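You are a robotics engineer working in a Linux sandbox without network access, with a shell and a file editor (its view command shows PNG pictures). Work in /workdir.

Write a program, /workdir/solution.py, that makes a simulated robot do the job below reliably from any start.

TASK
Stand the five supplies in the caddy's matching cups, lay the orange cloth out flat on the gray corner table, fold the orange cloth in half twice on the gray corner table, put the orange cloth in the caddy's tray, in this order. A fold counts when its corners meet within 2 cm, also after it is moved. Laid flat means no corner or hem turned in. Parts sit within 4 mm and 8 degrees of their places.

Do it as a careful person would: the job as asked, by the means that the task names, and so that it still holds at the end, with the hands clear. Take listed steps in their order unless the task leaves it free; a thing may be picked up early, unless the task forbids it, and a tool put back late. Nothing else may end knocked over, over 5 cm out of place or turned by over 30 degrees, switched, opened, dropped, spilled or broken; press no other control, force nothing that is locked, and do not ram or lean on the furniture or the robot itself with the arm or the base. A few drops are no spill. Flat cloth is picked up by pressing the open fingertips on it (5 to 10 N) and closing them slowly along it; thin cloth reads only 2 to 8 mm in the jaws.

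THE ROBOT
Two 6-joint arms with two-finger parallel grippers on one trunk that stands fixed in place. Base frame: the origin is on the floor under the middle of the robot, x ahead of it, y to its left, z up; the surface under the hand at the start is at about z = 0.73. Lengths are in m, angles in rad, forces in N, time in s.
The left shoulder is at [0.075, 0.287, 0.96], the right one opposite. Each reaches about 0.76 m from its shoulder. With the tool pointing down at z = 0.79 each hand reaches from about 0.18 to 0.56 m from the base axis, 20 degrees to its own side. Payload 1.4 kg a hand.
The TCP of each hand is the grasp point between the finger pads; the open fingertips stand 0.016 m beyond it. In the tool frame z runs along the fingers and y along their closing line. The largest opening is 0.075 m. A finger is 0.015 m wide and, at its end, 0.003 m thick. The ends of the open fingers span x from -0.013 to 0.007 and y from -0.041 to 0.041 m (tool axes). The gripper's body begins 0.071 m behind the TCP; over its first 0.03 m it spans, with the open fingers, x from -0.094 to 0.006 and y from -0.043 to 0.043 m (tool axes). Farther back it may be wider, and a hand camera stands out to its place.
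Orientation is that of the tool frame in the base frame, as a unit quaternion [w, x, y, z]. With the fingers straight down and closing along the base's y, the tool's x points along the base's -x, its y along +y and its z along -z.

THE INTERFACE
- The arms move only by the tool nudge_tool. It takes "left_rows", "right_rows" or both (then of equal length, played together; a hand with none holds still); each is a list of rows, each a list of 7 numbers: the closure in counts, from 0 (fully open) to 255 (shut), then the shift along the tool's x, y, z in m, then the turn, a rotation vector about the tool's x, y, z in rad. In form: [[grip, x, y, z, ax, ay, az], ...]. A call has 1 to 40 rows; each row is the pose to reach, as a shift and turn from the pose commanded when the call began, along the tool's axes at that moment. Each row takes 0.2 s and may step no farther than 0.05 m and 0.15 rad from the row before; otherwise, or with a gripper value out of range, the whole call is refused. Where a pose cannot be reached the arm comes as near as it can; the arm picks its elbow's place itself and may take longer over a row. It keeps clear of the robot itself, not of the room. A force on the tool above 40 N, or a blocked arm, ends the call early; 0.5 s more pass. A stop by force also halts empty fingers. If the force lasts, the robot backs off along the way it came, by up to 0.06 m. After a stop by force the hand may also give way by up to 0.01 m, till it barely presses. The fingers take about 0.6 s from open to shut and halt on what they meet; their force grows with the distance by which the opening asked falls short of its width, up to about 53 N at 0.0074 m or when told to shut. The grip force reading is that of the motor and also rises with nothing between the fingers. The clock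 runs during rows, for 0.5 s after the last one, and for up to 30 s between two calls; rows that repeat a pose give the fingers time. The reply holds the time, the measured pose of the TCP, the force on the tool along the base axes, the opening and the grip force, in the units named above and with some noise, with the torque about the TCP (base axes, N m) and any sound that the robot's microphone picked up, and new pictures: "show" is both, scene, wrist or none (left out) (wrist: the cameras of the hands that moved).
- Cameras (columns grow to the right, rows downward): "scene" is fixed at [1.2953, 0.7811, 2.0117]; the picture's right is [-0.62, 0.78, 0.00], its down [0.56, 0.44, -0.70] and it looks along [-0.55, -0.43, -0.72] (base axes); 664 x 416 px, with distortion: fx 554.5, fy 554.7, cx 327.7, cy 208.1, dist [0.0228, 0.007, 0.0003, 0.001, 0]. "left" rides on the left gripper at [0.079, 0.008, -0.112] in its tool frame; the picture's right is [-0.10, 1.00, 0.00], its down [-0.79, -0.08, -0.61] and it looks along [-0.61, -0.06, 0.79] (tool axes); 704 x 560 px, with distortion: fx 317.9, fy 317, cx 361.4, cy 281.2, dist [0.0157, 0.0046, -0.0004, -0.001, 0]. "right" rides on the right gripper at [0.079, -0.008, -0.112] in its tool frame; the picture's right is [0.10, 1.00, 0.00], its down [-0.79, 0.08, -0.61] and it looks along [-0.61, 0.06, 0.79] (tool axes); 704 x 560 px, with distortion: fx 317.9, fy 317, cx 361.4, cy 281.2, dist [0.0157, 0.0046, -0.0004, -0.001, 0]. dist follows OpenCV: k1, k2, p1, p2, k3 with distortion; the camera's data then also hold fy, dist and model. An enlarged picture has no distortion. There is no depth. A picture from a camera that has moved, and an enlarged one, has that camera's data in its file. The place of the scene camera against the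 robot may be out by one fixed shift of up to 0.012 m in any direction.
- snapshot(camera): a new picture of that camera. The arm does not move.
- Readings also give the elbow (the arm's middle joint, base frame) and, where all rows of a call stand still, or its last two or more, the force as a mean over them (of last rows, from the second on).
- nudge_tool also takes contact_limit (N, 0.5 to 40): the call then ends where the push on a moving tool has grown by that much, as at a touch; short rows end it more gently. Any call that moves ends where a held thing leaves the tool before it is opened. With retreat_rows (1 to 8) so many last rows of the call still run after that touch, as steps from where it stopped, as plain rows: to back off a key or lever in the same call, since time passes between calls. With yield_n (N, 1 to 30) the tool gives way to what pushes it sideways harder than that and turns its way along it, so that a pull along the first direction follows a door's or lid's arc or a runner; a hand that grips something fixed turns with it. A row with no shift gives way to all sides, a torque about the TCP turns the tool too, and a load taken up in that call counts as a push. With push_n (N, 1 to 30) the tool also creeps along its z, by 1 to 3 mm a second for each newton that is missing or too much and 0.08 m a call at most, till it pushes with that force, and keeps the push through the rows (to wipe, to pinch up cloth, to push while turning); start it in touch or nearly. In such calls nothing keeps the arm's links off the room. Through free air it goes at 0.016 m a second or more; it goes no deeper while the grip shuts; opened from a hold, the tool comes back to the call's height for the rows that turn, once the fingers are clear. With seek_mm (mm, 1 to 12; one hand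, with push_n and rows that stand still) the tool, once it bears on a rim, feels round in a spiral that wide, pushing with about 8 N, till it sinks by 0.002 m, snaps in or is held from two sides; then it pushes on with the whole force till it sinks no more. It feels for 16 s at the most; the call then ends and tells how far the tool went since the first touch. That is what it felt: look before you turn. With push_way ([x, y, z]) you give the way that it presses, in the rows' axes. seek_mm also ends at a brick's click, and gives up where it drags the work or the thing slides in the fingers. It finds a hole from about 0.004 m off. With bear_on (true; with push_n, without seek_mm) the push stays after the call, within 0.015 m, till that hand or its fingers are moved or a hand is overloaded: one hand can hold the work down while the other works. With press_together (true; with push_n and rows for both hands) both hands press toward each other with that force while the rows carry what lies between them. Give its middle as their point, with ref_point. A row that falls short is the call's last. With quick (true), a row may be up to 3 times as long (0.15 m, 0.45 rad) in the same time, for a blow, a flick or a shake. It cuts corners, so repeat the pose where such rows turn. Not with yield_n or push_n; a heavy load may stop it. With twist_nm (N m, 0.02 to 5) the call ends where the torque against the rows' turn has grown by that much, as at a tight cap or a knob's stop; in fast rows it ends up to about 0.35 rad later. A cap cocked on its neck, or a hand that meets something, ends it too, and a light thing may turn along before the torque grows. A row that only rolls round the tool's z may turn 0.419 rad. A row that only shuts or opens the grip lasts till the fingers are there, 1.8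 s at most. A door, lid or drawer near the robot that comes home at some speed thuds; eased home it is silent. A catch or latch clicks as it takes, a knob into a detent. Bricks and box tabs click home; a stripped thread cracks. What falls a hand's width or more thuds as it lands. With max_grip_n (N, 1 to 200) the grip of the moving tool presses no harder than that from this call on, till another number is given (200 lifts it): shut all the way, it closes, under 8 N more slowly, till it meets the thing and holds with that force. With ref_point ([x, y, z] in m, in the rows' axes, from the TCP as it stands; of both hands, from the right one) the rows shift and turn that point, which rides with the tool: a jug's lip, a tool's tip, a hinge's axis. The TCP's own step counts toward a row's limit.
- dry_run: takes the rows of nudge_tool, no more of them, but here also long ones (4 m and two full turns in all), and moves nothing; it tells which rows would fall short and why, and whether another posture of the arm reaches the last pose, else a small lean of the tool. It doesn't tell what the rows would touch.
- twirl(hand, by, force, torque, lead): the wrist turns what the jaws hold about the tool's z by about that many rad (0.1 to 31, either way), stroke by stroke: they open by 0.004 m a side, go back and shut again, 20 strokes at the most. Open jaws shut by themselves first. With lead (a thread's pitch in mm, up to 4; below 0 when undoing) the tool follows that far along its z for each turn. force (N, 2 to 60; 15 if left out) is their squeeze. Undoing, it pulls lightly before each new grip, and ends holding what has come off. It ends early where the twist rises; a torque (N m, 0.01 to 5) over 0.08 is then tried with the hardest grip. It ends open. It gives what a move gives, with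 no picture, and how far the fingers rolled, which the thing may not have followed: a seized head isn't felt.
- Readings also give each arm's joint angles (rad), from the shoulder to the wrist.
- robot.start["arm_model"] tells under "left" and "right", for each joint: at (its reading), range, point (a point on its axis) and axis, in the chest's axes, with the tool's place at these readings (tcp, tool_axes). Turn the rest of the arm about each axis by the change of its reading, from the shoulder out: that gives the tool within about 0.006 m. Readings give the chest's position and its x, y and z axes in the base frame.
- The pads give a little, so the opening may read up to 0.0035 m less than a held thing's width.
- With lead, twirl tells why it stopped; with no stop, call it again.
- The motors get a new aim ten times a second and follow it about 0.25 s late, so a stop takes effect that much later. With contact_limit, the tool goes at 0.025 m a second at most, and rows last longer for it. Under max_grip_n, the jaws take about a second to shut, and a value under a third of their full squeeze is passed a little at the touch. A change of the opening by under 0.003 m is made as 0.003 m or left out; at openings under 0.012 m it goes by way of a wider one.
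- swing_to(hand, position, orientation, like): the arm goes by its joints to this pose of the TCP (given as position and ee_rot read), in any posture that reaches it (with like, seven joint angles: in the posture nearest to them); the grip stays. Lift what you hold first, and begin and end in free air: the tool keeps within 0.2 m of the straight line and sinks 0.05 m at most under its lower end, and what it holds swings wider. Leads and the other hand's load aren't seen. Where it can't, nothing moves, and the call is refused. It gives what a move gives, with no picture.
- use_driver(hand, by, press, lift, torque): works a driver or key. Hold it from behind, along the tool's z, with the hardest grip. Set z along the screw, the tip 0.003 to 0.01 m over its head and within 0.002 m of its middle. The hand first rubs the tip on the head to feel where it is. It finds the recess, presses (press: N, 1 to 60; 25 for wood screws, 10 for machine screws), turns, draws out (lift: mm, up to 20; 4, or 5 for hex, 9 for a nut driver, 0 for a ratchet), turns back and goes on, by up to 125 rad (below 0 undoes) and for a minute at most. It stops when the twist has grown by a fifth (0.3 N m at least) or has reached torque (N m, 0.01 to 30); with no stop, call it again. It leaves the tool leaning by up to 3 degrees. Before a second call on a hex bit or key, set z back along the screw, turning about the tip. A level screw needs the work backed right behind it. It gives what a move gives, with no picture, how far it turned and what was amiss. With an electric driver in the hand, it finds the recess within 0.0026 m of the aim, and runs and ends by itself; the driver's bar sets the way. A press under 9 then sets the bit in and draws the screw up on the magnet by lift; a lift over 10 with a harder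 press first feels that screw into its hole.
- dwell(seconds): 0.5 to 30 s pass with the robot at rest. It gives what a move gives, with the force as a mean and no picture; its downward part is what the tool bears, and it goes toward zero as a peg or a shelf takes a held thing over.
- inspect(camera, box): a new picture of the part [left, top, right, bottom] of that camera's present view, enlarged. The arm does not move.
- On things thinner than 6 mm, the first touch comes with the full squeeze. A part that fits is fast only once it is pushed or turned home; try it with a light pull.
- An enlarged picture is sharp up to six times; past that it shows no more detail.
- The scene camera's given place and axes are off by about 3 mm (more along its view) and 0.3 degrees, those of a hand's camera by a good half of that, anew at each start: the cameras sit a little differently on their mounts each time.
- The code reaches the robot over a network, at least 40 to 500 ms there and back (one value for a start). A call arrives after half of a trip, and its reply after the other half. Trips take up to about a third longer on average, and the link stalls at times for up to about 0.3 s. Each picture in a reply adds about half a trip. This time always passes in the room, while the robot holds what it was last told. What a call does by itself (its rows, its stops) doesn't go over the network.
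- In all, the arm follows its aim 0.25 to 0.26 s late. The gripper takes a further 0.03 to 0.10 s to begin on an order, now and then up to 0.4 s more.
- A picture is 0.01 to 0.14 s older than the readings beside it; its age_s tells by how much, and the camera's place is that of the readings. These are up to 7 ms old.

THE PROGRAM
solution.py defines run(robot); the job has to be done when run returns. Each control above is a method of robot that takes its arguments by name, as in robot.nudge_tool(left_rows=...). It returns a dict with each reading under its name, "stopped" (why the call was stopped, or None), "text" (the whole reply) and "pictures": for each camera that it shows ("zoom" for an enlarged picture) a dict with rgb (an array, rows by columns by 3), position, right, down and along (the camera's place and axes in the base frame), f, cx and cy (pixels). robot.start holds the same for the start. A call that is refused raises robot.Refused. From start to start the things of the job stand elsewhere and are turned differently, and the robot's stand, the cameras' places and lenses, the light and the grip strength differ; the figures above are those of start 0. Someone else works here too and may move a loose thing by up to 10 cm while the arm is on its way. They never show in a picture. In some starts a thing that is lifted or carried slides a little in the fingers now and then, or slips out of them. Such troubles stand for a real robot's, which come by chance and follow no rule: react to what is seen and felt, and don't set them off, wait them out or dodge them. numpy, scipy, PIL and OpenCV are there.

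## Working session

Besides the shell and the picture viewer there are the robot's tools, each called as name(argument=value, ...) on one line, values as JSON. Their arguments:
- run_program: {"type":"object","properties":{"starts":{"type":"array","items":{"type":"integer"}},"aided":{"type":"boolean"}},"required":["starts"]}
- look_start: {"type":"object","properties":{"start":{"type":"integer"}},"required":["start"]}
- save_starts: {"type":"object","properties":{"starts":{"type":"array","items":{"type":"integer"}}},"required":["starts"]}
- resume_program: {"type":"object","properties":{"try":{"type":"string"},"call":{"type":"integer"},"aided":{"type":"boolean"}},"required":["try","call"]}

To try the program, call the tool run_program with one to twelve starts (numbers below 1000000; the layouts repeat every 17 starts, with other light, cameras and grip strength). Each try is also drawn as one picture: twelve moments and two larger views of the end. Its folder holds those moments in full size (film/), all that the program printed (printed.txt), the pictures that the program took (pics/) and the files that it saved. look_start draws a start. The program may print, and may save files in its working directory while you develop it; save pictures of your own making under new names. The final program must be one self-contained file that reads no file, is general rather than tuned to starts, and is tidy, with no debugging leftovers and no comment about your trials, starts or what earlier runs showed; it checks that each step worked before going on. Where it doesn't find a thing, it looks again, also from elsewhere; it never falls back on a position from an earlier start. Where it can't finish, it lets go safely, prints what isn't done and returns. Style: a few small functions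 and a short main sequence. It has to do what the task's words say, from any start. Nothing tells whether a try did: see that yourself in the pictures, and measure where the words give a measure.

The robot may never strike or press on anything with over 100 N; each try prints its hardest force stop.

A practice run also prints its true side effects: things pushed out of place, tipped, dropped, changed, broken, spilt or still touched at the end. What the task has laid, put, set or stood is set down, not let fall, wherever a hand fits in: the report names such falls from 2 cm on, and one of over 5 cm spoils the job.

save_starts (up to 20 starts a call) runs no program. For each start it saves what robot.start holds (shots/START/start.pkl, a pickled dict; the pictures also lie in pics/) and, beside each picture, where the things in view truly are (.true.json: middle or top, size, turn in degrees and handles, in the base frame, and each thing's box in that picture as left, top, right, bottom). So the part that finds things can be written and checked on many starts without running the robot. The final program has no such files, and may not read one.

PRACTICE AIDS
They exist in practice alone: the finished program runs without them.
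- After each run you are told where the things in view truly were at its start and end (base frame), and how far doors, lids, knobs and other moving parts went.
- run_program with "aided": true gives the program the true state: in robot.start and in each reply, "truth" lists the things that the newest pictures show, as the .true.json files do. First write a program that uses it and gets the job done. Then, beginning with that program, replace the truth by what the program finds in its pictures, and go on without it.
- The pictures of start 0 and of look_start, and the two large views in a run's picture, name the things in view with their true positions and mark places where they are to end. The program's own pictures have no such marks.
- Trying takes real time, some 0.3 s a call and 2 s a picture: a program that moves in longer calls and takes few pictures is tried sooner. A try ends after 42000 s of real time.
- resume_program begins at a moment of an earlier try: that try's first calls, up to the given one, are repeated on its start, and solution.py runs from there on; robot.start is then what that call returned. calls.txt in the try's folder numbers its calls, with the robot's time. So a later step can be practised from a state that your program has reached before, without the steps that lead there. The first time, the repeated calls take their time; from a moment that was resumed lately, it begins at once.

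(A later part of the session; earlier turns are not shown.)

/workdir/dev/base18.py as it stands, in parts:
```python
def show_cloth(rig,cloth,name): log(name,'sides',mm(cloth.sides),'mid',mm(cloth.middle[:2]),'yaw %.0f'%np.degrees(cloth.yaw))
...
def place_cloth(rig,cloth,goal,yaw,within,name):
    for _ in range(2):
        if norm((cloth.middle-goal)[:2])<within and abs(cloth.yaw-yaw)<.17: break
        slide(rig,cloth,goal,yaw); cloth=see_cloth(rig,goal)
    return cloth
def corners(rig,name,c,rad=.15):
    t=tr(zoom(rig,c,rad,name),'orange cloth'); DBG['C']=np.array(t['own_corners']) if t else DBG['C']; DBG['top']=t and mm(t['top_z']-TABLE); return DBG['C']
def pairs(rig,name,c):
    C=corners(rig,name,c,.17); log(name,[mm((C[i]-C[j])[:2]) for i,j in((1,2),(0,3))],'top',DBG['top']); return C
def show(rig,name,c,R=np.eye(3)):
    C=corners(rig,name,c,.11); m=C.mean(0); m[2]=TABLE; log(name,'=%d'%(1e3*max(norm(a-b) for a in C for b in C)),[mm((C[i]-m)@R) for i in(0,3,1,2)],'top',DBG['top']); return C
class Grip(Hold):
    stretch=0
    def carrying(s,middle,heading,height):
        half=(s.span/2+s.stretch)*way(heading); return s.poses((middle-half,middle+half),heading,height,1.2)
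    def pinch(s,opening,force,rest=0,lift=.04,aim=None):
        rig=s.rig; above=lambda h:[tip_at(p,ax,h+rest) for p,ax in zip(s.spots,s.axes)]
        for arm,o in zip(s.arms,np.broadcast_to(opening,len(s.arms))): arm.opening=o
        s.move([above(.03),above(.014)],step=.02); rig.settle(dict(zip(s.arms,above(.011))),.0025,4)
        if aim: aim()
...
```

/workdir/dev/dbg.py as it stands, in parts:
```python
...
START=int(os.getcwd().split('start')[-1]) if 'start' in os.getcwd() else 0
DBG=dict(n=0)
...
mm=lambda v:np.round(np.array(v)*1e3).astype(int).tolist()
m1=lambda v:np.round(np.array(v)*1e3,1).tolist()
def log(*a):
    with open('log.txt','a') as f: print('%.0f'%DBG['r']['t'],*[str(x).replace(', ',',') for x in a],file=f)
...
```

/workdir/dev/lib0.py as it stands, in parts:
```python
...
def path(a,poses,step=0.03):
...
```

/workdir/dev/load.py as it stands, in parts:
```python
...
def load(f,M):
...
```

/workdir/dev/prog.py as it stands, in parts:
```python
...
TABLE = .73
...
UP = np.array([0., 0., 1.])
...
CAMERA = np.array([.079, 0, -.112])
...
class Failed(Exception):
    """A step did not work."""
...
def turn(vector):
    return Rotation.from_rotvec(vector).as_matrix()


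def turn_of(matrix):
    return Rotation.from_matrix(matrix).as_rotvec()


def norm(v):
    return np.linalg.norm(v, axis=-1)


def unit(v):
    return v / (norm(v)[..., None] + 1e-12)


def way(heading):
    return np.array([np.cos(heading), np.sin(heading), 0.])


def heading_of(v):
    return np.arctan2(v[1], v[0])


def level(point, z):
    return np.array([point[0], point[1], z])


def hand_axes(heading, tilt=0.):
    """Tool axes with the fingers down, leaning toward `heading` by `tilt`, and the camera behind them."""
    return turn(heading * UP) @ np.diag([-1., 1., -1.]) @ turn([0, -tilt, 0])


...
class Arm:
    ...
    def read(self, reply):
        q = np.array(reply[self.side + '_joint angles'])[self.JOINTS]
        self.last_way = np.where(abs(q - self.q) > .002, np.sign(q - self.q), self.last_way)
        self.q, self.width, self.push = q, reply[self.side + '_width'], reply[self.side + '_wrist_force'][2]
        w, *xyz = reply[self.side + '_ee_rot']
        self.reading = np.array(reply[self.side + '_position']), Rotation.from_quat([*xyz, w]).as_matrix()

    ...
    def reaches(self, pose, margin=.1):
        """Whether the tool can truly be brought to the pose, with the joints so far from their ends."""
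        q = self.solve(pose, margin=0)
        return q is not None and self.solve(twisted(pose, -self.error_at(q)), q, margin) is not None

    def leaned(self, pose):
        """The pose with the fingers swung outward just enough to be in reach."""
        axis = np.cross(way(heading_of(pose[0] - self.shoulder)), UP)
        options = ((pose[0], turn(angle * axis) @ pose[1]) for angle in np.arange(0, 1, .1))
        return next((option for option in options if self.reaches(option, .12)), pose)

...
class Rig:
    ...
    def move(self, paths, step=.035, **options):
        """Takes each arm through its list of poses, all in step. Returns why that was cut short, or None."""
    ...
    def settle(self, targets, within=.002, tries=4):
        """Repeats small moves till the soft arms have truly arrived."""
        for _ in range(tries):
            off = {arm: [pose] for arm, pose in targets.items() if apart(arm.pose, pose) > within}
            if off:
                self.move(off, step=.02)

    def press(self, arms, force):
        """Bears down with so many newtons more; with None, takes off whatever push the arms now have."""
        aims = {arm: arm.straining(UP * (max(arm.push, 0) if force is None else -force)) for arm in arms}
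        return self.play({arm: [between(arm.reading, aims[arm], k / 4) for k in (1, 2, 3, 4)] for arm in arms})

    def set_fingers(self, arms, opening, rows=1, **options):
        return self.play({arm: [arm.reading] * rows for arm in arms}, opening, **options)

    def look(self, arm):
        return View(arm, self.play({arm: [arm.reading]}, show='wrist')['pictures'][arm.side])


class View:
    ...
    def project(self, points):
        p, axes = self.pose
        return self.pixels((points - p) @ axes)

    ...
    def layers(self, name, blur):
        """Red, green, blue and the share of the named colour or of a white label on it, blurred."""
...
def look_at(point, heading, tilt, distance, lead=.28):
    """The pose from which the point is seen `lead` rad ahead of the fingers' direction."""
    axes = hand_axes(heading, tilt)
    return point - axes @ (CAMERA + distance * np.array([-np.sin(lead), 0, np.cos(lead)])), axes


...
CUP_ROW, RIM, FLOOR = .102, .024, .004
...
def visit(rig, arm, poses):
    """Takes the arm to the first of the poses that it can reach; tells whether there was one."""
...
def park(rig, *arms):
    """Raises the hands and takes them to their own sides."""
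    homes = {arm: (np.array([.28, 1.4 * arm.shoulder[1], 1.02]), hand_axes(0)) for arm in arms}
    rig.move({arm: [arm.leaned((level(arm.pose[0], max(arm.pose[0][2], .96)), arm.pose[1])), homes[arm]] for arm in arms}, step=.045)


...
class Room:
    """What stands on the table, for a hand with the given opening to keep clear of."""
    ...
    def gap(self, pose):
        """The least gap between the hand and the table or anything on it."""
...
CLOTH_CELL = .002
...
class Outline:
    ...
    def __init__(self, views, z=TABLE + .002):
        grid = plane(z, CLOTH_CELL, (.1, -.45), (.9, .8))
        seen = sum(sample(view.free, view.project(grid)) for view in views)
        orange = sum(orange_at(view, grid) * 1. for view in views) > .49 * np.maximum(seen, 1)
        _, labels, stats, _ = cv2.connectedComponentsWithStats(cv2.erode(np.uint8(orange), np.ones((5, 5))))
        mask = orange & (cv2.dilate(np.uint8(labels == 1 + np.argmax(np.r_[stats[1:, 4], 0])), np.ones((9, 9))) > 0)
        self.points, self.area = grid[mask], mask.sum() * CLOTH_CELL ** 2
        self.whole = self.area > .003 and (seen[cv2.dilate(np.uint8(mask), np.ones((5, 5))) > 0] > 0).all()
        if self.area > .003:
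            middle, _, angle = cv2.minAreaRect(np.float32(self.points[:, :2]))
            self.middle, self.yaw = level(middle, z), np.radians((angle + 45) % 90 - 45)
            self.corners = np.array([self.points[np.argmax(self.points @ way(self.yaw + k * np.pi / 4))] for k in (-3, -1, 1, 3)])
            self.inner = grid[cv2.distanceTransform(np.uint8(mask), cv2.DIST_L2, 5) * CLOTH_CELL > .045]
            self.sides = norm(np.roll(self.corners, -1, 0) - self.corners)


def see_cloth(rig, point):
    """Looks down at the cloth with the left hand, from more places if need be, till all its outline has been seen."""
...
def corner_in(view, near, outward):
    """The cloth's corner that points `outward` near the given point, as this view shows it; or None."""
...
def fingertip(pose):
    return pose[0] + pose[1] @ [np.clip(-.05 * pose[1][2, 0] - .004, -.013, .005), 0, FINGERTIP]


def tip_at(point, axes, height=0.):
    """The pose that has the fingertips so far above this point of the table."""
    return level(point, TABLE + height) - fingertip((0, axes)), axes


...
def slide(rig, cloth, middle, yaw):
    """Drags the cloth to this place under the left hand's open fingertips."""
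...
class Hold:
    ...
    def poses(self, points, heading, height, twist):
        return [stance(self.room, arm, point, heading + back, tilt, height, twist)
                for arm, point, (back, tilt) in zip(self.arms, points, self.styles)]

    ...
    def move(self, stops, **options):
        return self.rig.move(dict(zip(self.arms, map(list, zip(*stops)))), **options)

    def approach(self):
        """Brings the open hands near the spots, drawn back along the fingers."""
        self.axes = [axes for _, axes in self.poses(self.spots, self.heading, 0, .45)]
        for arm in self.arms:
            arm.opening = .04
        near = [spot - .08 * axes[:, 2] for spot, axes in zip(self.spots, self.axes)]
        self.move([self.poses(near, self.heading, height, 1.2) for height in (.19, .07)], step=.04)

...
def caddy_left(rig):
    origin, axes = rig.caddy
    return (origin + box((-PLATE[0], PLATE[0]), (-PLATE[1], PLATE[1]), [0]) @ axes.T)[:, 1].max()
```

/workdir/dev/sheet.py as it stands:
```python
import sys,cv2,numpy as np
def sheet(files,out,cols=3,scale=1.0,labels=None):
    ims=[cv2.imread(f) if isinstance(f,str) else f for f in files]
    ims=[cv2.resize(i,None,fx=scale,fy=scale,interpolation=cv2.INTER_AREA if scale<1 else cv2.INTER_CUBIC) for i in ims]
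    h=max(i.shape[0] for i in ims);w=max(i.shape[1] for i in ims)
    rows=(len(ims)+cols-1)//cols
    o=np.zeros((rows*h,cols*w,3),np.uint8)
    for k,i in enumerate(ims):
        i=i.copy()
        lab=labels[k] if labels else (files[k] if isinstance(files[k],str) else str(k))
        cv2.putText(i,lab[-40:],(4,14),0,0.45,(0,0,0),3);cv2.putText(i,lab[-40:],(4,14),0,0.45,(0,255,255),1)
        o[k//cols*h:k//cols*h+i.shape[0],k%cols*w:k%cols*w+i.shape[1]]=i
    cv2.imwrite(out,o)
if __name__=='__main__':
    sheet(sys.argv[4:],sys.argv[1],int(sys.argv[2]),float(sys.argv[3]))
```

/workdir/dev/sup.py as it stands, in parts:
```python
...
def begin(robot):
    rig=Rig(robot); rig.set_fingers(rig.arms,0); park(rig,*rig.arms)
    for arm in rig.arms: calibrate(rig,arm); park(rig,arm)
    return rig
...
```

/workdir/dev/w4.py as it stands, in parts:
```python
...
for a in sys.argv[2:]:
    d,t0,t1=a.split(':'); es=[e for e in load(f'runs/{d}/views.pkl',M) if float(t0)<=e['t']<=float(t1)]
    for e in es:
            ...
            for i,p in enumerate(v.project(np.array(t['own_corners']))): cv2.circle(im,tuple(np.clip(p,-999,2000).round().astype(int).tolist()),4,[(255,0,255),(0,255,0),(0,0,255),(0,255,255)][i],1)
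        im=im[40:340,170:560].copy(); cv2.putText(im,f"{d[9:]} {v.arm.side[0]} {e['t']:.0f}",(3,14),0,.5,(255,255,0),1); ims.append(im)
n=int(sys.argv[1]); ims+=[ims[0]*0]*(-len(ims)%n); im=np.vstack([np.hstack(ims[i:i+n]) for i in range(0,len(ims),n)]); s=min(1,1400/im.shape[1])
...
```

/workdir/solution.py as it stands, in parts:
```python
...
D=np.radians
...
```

View /workdir/dev/s1.png

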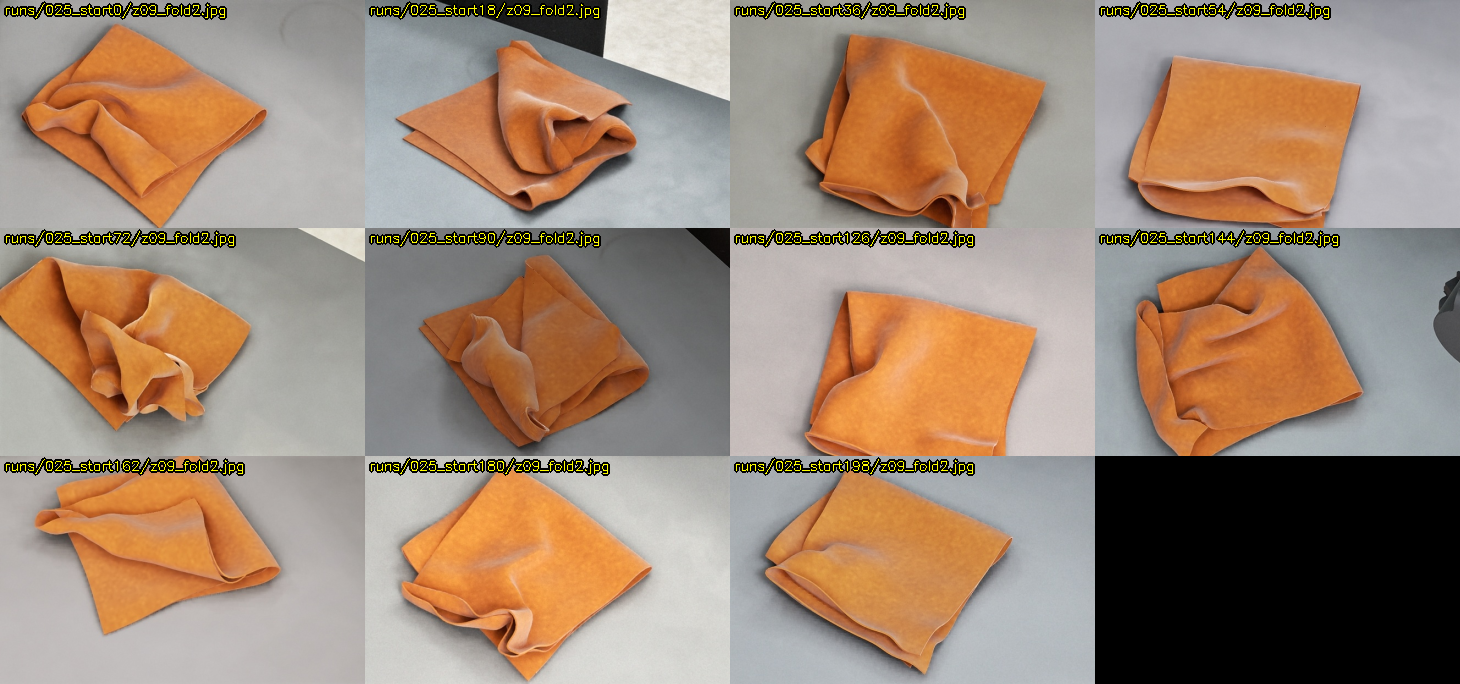

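```bash
cd /workdir
cat > dev/w5.py <<'E'
import sys; sys.path[:0]=['dev']
import prog as M; from prog import *; from load import *
# usage: cols x0,y0,x1,y1 run:index,index...
ims=[]; x0,y0,x1,y1=map(int,sys.argv[2].split(','))
for a in sys.argv[3:]:
    d,idx=a.split(':',1); es=load(f'runs/{d}/views.pkl',M); L=open(f'runs/{d}/log.txt').read().split('\n')
    for spec in idx.split(','):
        word,n,k=spec.split('/'); T=[float(l.split()[0]) for l in L if len(l.split())>1 and l.split()[1]==word][int(n)]; j=max(i for i,e in enumerate(es) if e['t']<=T+.5)+int(k); e=es[j]
        v=e['view']; im=v.rgb.copy(); t=next((t for t in e['truth'] or [] if t['name']=='orange cloth'),None)
        if t:
            for i,p in enumerate(v.project(np.array(t['own_corners']))): cv2.circle(im,tuple(np.clip(p,-999,2000).round().astype(int).tolist()),4,[(255,0,255),(0,255,0),(0,0,255),(0,255,255)][i],1)
        im=im[y0:y1,x0:x1].copy(); cv2.putText(im,f"{d[9:]} {v.arm.side[0]} {e['t']:.0f}",(3,14),0,.5,(255,255,0),1); ims.append(im)
n=int(sys.argv[1]); ims+=[ims[0]*0]*(-len(ims)%n); im=np.vstack([np.hstack(ims[i:i+n]) for i in range(0,len(ims),n)]); s=min(1.5,1400/im.shape[1])
cv2.imwrite('dev/s1.png',cv2.resize(im,None,fx=s,fy=s,interpolation=cv2.INTER_AREA)[...,::-1])
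E
python dev/w5.py 4 200,130,520,380 $(for s in 0 36 54 162 198 90 72 144 180 126 18 108; do echo 025_start$s:centre/0/0; done)
```

```text
(no output)
```

View /workdir/dev/s1.png

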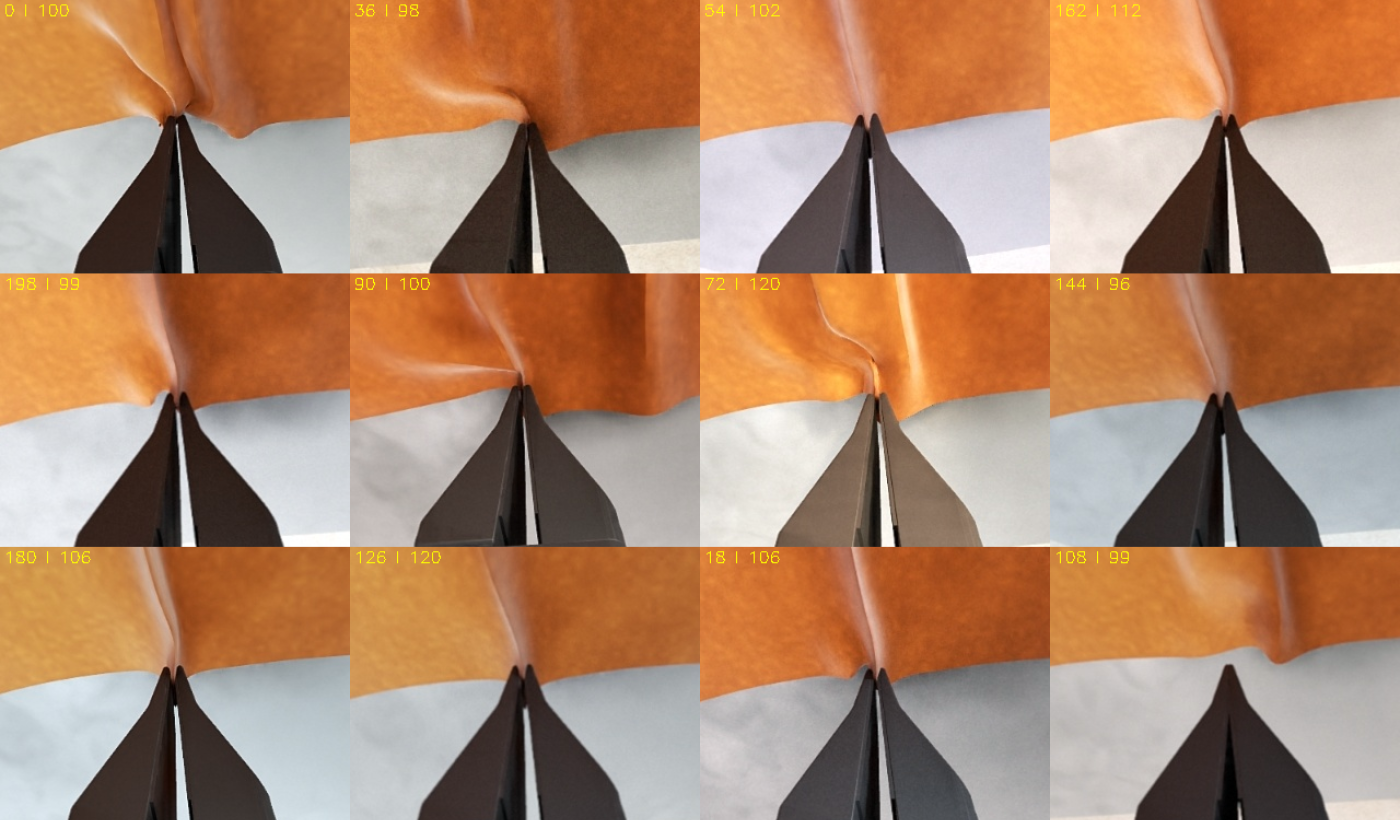

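```bash
cd /workdir; python dev/sheet.py dev/s2.png 3 0.7 $(for s in 54 126 198; do ls runs/025_start$s/z*_apex.jpg runs/025_start$s/z*_down.jpg runs/025_start$s/z*_left.jpg; done); python dev/w5.py 4 130,60,590,420 $(for s in 54 126 198; do echo 025_start$s:seen/0/-1,up/0/2,down/0/1,down/0/2; done)
```

```text
(no output)
```

View /workdir/dev/s2.png

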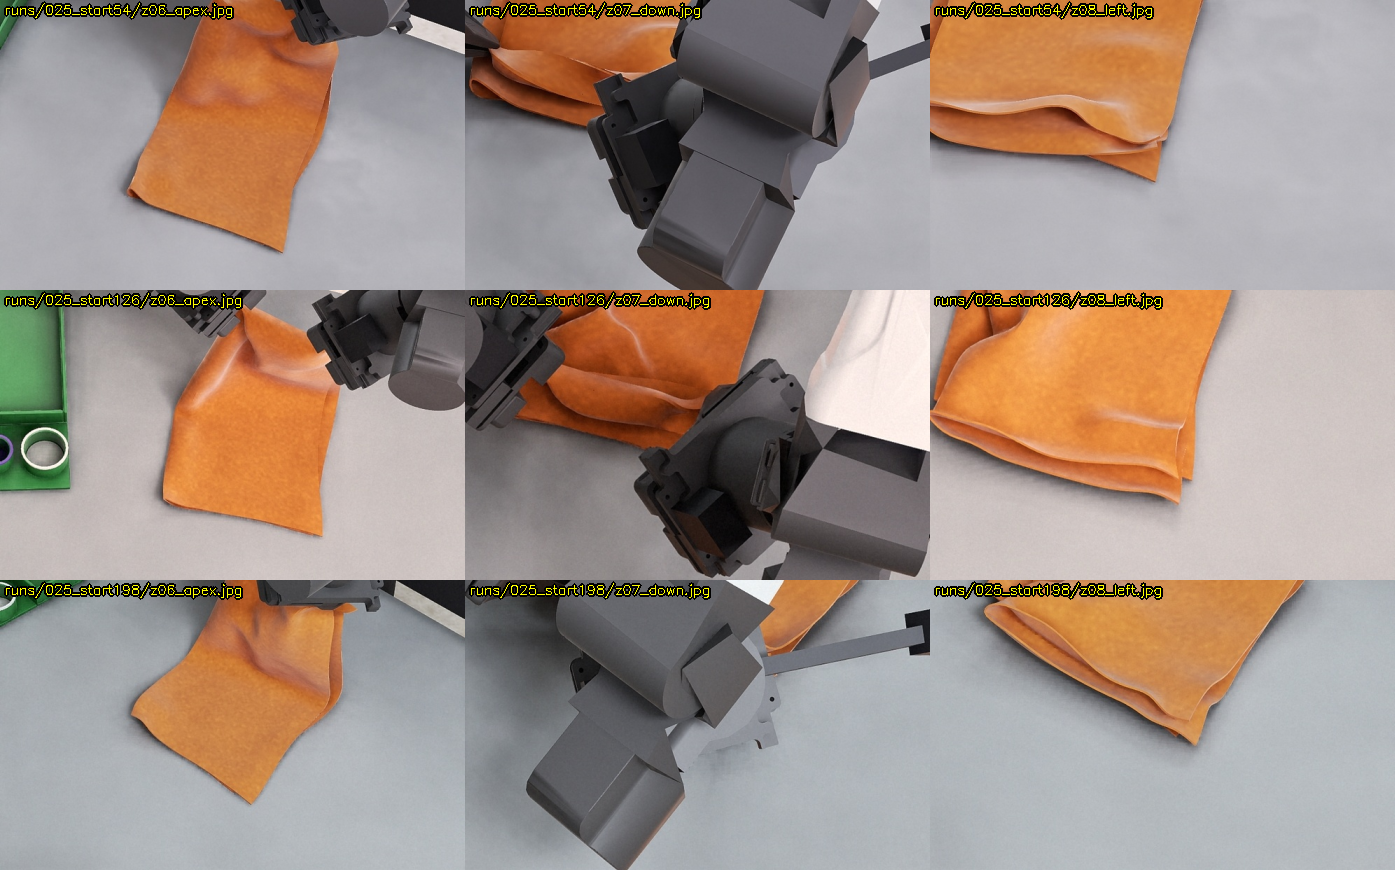

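View /workdir/dev/s1.png

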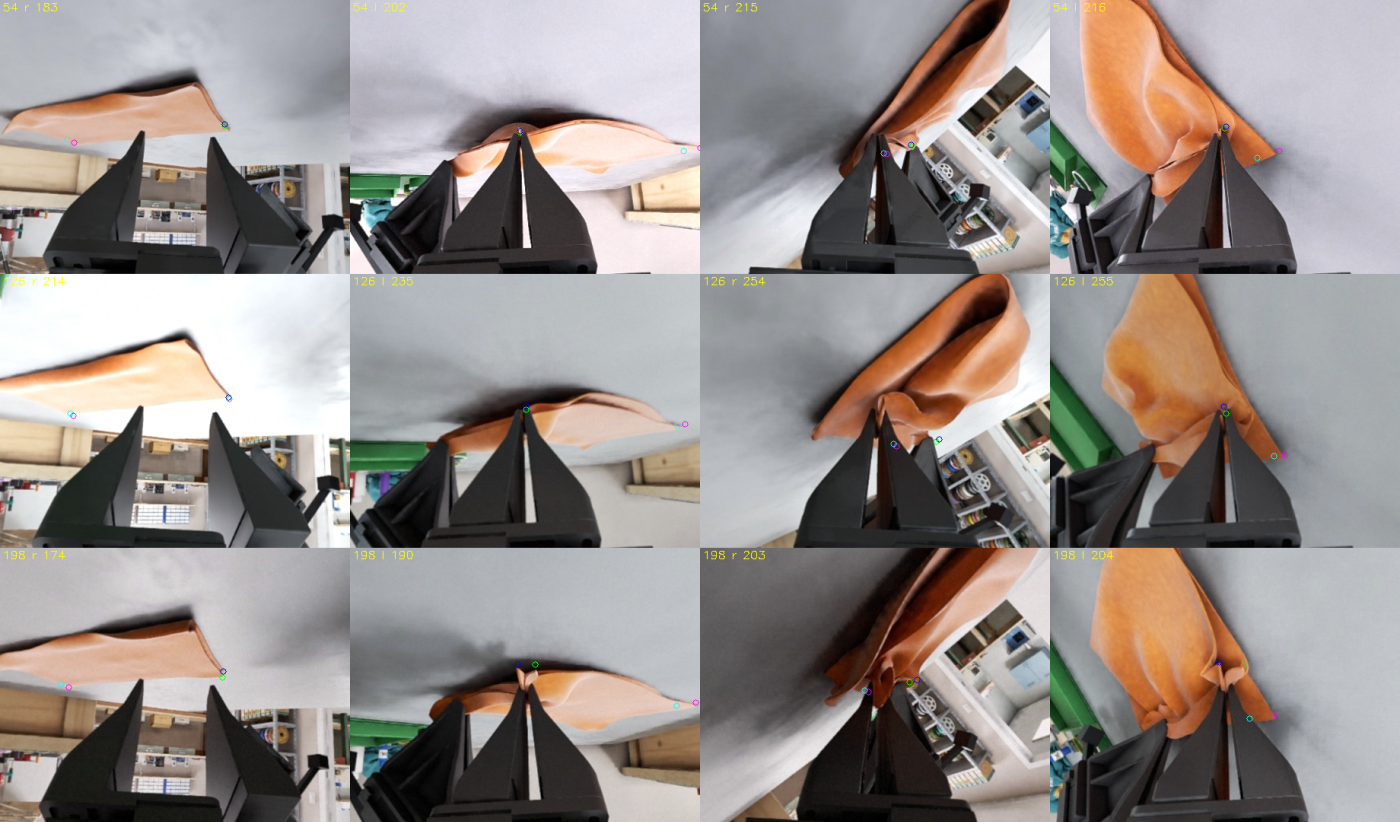

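```bash
cd /workdir; python - <<'E'
s=open('src/e_see.py').read()
s=s.replace("            self.inner = grid[cv2.distanceTransform(np.uint8(mask), cv2.DIST_L2, 5) * CLOTH_CELL > .045]\n",
"            depth = cv2.distanceTransform(np.uint8(mask), cv2.DIST_L2, 5) * CLOTH_CELL\n            self.inner = grid[depth > min(.045, .7 * depth.max())]\n")
open('src/e_see.py','w').write(s)
b=open('dev/base18.py').read()
b=b[:b.index('class Grip')]+'''D=np.radians; YY=np.array([0,1.,0])
class Grip(Hold):
    stretch=0
    def carrying(s,middle,heading,height):
        half=(s.span/2+s.stretch)*way(heading); return s.poses((middle-half,middle+half),heading,height,1.2)
    def pinch(s,opening,force,turns=((0,1),)):
        rig=s.rig; above=lambda h,I=(0,1):{s.arms[i]:tip_at(s.spots[i],s.axes[i],h) for i in I}; go=lambda hs,I,**k:rig.move({s.arms[i]:[above(h)[s.arms[i]] for h in hs] for i in I},**k)
        for I in turns:
            arms=[s.arms[i] for i in I]
            for i in I: s.arms[i].opening=opening[i]
            go((.035,.016),I,step=.02); rig.settle(above(.012,I),.0025,4)
            if len(I)==1: rig.look(arms[0])
            note=[go((0,),I,step=.004) or '']
            for _ in range(4):
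                rig.press(arms,force); note.append([round(a.push) for a in arms])
                if not _: note.append([mm(fingertip(s.arms[i].pose)-level(s.spots[i],TABLE)) for i in I])
                r=rig.set_fingers(arms,0,1,max_grip_n=25); note.append(m1([a.width for a in arms]))
                if not r['stopped']: rig.press(arms,-force); break
                note.append('STOP')
                for a in arms: a.opening=max(a.width-.004,0)
            rig.set_fingers(arms,0,2,max_grip_n=200); log(' pinch',*note,m1([a.width for a in arms]))
        s.spots=[fingertip(a.pose) for a in s.arms]; s.span=norm((s.spots[0]-s.spots[-1])[:2]); s.room=Room(rig,.025); go((.03,),(0,1),step=.012)
    def pitched(s,middle,height,angles,heading=np.pi/2):
        half=(s.span/2+s.stretch)*way(heading); s.got=[]; out=[]
        for arm,point,axes,angle in zip(s.arms,(middle-half,middle+half),s.axes,angles):
            for less in np.arange(1,-.01,-.05):
                pose=tip_at(point,arm.leaned(tip_at(point,turn(less*angle*YY)@axes,height))[1],height); x,_,z=pose[0]+pose[1]@CAMERA
                if arm.reaches(pose,.08) and s.room.gap(pose)>.004 and (x>.205 or z>.89): break
            else: log('no pose',arm.side,mm(point),mm(height)); raise Failed('pitched')
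            out.append(pose); s.got.append(round(np.degrees(turn_of(pose[1]@axes.T)[1])))
        return out
    def lay(s,end,heading,onward,run_up,floor,length,roll=0):
        rig=s.rig; middle,start,hang=np.mean(s.spots,0),end-(length+run_up)*onward,length+.033+8*floor
        at=(lambda p,H,h,t:s.pitched(p,h,[t*roll]*2,H)) if roll else (lambda p,H,h,t:s.carrying(p,H,h))
        stops=[s.carrying(middle,s.heading,h) for h in(hang/2,hang)]+[s.carrying(middle+t*(start-middle),s.heading+t*(heading-s.heading),hang) for t in(.25,.5,.75,1,1)]
        down=[at(end-t*length*onward,heading,floor+.012+t*(length-.024),r) for t,r in((1,0),(.57,.2),(.14,.8),(0,1))]
        s.move(stops,step=.025); s.onward=onward
        s.move(down,step=.015); rig.settle(dict(zip(s.arms,at(end,heading,floor+(.009 if roll else .005),1))),.004,1); s.ends=[fingertip(a.pose) for a in s.arms]
    def let_go(s,opening,slip):
        rig=s.rig; now=[a.pose for a in s.arms]; rig.set_fingers(s.arms,opening,3)
        if slip: s.move([[a.leaned((p+slip*s.onward+.002*UP,ax)) for a,(p,ax) in zip(s.arms,now)]],step=.005)
        rig.set_fingers(s.arms,.028,2); s.move([[a.leaned((a.pose[0]-.03*a.pose[1][:,2]+up*UP,a.pose[1])) for a in s.arms] for up in(.003,.06)],step=.015); park(rig,*s.arms)
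def drape(rig,cloth,inset,end,roll,slip):
    C=cloth.corners; ahead=unit(C[1]-C[0]+C[2]-C[3]); v=np.cross(UP,ahead); a=(C[0]+C[1])/2; b=(C[2]+C[3])/2
    h=Grip(rig,(rig.right,rig.left),[a+.012*v,b-inset*v],heading_of(v)); h.stretch=-.0005; h.approach()
    for i,arm in enumerate(h.arms):
        view=rig.look(arm); pair,out=((C[3],C[2]),v) if i else((C[0],C[1]),-v); e=[corner_in(view,c,unit(out+k*ahead)) for c,k in zip(pair,(-1,1))]
        if e[0] is not None and e[1] is not None: h.spots[i]=(e[0]+e[1])/2-(.012,inset)[i]*out
        h.spots[i]=h.spots[i]-.001*ahead
    T0=corners(rig,'flat',cloth.middle,.2); h.pinch((.04,.04),8); [rig.look(a) for a in h.arms]; T=corners(rig,'drawn',cloth.middle,.2); log(' drawn',mm((T-T0)[[1,2,0,3]]@ahead))
    h.lay(end,np.pi/2,way(0),.04,0,.147,roll); log(' rolled',h.got); h.let_go(*slip); pairs(rig,'fold1',end-[.07,0,0]); return h
def turned(rig,cloth,goal,spin):
    slide(rig,cloth,goal,spin); return see_cloth(rig,goal)
def to_strip(rig,x,inset,roll,slip):
    for s in rig.supplies: s.done=True
    cloth=see_cloth(rig,[.5,.33]); y0=np.clip(caddy_left(rig)+.085,.09,.155)
    cloth=place_cloth(rig,cloth,np.array([.41,y0+.14,TABLE]),0,.035,'slid'); park(rig,rig.left)
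    drape(rig,cloth,inset,np.array([.41,y0+.135,TABLE]),roll,slip)
    cloth=see_cloth(rig,[.35,y0+.135]); show_cloth(rig,cloth,'one'); goal=np.array([x,y0+.077,TABLE]); cloth=turned(rig,cloth,goal,-np.pi/2)
    if cloth.sides[0]<.2: raise Failed('not turned')
    cloth=place_cloth(rig,cloth,goal,0,.025,'slid'); park(rig,rig.left); return cloth,y0
'''
open('dev/base19.py','w').write(b)
E
cat > dev/exp19.py <<'E'
def from_above(rig,arm,point,heading):
    visit(rig,arm,(look_at(point,heading,tilt,.27,.25) for tilt in(.05,.2,.35,.5,.65))); return rig.look(arm)
def ends(rig,cloth,hem,depth,opening,force=8):
    C=cloth.corners; ex=unit(C[1]-C[0]+C[2]-C[3]); ey=np.cross(UP,ex); K=[(45,depth,opening) if i==hem else (55,.016,.056) for i in(0,1)]; spots=[]; note=[]; T=corners(rig,'before',C[3*hem],.1)
    for i,(arm,c) in enumerate(zip((rig.right,rig.left),(C[0],C[3]))):
        arm.opening=0; s=1-2*i; e=corner_in(from_above(rig,arm,c,heading_of(ex)+s*D(45)),c,-unit(ex+s*ey)); note.append(e is not None and mm((e-c)[:2])); e=c if e is None else e; spots.append(e+K[i][1]*(ex+s*ey))
        if i==hem: note.append([mm((t-e)[:2]) for t in T[[0,3,1,2]] if norm(t-e)<.08])
        rig.move({arm:[arm.leaned(tip_at(c-[0,.07*s,0],hand_axes(heading_of(ex)+s*D(55),.7),.16))]})
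    h=Grip(rig,(rig.right,rig.left),spots,heading_of(ey)); h.styles=[((1-2*i)*D(K[i][0])-np.pi/2,.75) for i in(0,1)]; h.stretch=-.001; h.approach()
    log(' seen',*note); h.pinch([k[2] for k in K],force,((1-hem,),(hem,))); h.depth=depth; return h
def flip(rig,h,short,release):
    A,B=[1,2],[0,3]; C=corners(rig,'up',h.spots[1],.12); f=fingertip(rig.left.pose); log('up',[mm(C[i]-f) for i in A],m1([a.width for a in h.arms]),'span',mm(h.span)); [rig.look(a) for a in h.arms]
    mid=np.mean(h.spots,0); at=lambda m,z,t:h.pitched(m,z,(t*D(60),t*D(65))); X=lambda x:np.array([x,mid[1],TABLE]); h.onward=way(0)
    h.move([at(X(mid[0]),.08,.2),at(X(.28),.13,.3),at(X(.255),.15,.45),at(X(.255),.15,.45),at(X(.30),.135,.6)],step=.02)
    def target(name):
        C=corners(rig,name,X(.4),.15); b=C[B].mean(0); [rig.look(a) for a in h.arms]; return b,level(b,TABLE)-[h.depth+short,h.depth+h.span/2+h.stretch,0]
    b0,end=target('apex'); h.move([at(end-[.1,0,0],.105,.85),at(end-[.05,0,0],.06,1)],step=.015); b,end=target('near')
    h.move([at(end-[.013,0,0],.025,1)],step=.015); rig.settle(dict(zip(h.arms,at(end,.016,1))),.003,3); h.move([at(end,.012,1)],step=.005)
    C=corners(rig,'down',b,.1); log('down',h.got,'B',mm(b[:2]),mm((b-b0)[:2]),'tip',mm(fingertip(rig.left.pose)-level(b,TABLE)),'A',[mm(C[i]-b) for i in A],'B',[mm((C[i]-b)[:2]) for i in B]); [rig.look(a) for a in h.arms]
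    h.let_go(*release); C=corners(rig,'left',b,.1); log('left A-B',mm(C[A].mean(0)-C[B].mean(0)),'B moved',mm((C[B].mean(0)-b)[:2])); return end-[.05,0,0]
def run_cloth(robot,k):
    rig=begin(robot); inset=(.019,.024)[k%2]; roll,slip=((.65,(.013,.025)),(.65,(.02,0)),(.35,(.016,.025)))[k//4]
    depth,op=((.016,.06),(.021,.066))[k//2%2]; short,release=((.008,(.013,.035)),(0,(.02,.025)),(.004,(.016,.022)))[k%3]; deep=(.021,.027)[k//3%2]
    log('inset',mm(inset),'roll',roll,mm(slip),'| depth',mm(depth),'short',mm(short),mm(release),'| deep',mm(deep))
    cloth,y0=to_strip(rig,.485,inset,roll,slip); h=ends(rig,cloth,1,depth,op); c=flip(rig,h,short,release); show(rig,'fold2',c)
    cloth=see_cloth(rig,c); show_cloth(rig,cloth,'packet'); goal=np.array([.42,y0+.077,TABLE])
    cloth=turned(rig,cloth,goal+[0,.15,0],-np.pi/2); cloth=turned(rig,cloth,goal,-np.pi/2); park(rig,rig.left)
    h=ends(rig,cloth,0,deep,.075,10); C=corners(rig,'up4',h.spots[0],.1); log('up4',[mm(C[j]-fingertip(rig.right.pose)) for j in(0,3,1,2)],'span',mm(h.span)); [rig.look(a) for a in h.arms]
    o,a=rig.caddy; h.lay(o+a@[0,-.035-.045,0],heading_of(-a[:,0]),-a[:,1],0,FLOOR,.13); h.let_go(.025,0); show(rig,'tray',o+a@[0,-.035,0])
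def run(robot):
    DBG['cap']=450
    try: run_cloth(robot,START//17)
    except (TimeUp,Failed) as e: print('ended',repr(e))
E
sed -i "s/if name=='up': return.*/if name=='up': return np.array([[.33,y,Z]]*4)/" dev/x9.py
sh dev/mk.sh; cat dev/prog.py dev/dbg.py dev/sup.py dev/base19.py dev/exp19.py > solution.py; python dev/lint.py solution.py; (python dev/x9.py 0 18 36 54 72 90 > /tmp/a.txt 2>&1 & python dev/x9.py 108 126 144 162 180 198 >/tmp/b.txt 2>&1; wait); cat /tmp/a.txt /tmp/b.txt; grep -h rolled /tmp/sim_start*/log.txt | head -12
```

```text
0 0 3 inset 19 roll 0.65 [13,25] | depth 16 short 8 [13,35] | deep 21 | tray [] (10, 231, [43, -57], [0.75, 0.75]) ['[43,59]'] []
18 1 3 inset 24 roll 0.65 [13,25] | depth 16 short 0 [20,25] | deep 21 | tray [] (10, 230, [48, -52], [0.75, 0.75]) ['[42,59]'] []
36 2 3 inset 19 roll 0.65 [13,25] | depth 21 short 4 [16,22] | deep 21 | tray [] (10, 231, [49, -51], [0.75, 0.75]) ['[45,59]'] []
54 3 3 inset 24 roll 0.65 [13,25] | depth 21 short 8 [13,35] | deep 27 | tray [] (7, 234, [48, -52], [0.75, 0.75]) ['[45,59]'] []
72 4 3 inset 19 roll 0.65 [20,0] | depth 16 short 0 [20,25] | deep 27 | tray [] (7, 227, [50, -50], [0.75, 0.75]) ['[26,54]'] []
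90 5 3 inset 24 roll 0.65 [20,0] | depth 16 short 4 [16,22] | deep 27 | tray [] (7, 227, [46, -54], [0.75, 0.75]) ['[44,59]'] []
108 6 3 inset 19 roll 0.65 [20,0] | depth 21 short 8 [13,35] | deep 21 | tray [] (11, 228, [40, -60], [0.75, 0.75]) ['[39,54]'] []
126 7 3 inset 24 roll 0.65 [20,0] | depth 21 short 0 [20,25] | deep 21 | tray [] (11, 225, [50, -50], [0.75, 0.75]) ['[35,59]'] []
144 8 3 inset 19 roll 0.35 [16,25] | depth 16 short 4 [16,22] | deep 21 | tray [] (10, 229, [44, -57], [0.75, 0.75]) ['[44,59]'] []
162 9 3 inset 24 roll 0.35 [16,25] | depth 16 short 8 [13,35] | deep 27 | tray [] (8, 229, [51, -49], [0.75, 0.75]) ['[38,59]'] []
180 10 3 inset 19 roll 0.35 [16,25] | depth 21 short 0 [20,25] | deep 27 | tray [] (6, 240, [50, -59], [0.75, 0.75]) ['[44,59]'] []
198 11 3 inset 24 roll 0.35 [16,25] | depth 21 short 4 [16,22] | deep 27 | tray [] (7, 231, [44, -56], [0.75, 0.75]) ['[45,59]'] []
57  rolled [17,26]
57  rolled [15,26]
54  rolled [7,26]
56  rolled [12,20]
56  rolled [11,20]
56  rolled [17,26]
56  rolled [12,20]
58  rolled [12,20]
58  rolled [17,26]
60  rolled [17,26]
56  rolled [13,26]
55  rolled [17,26]
```

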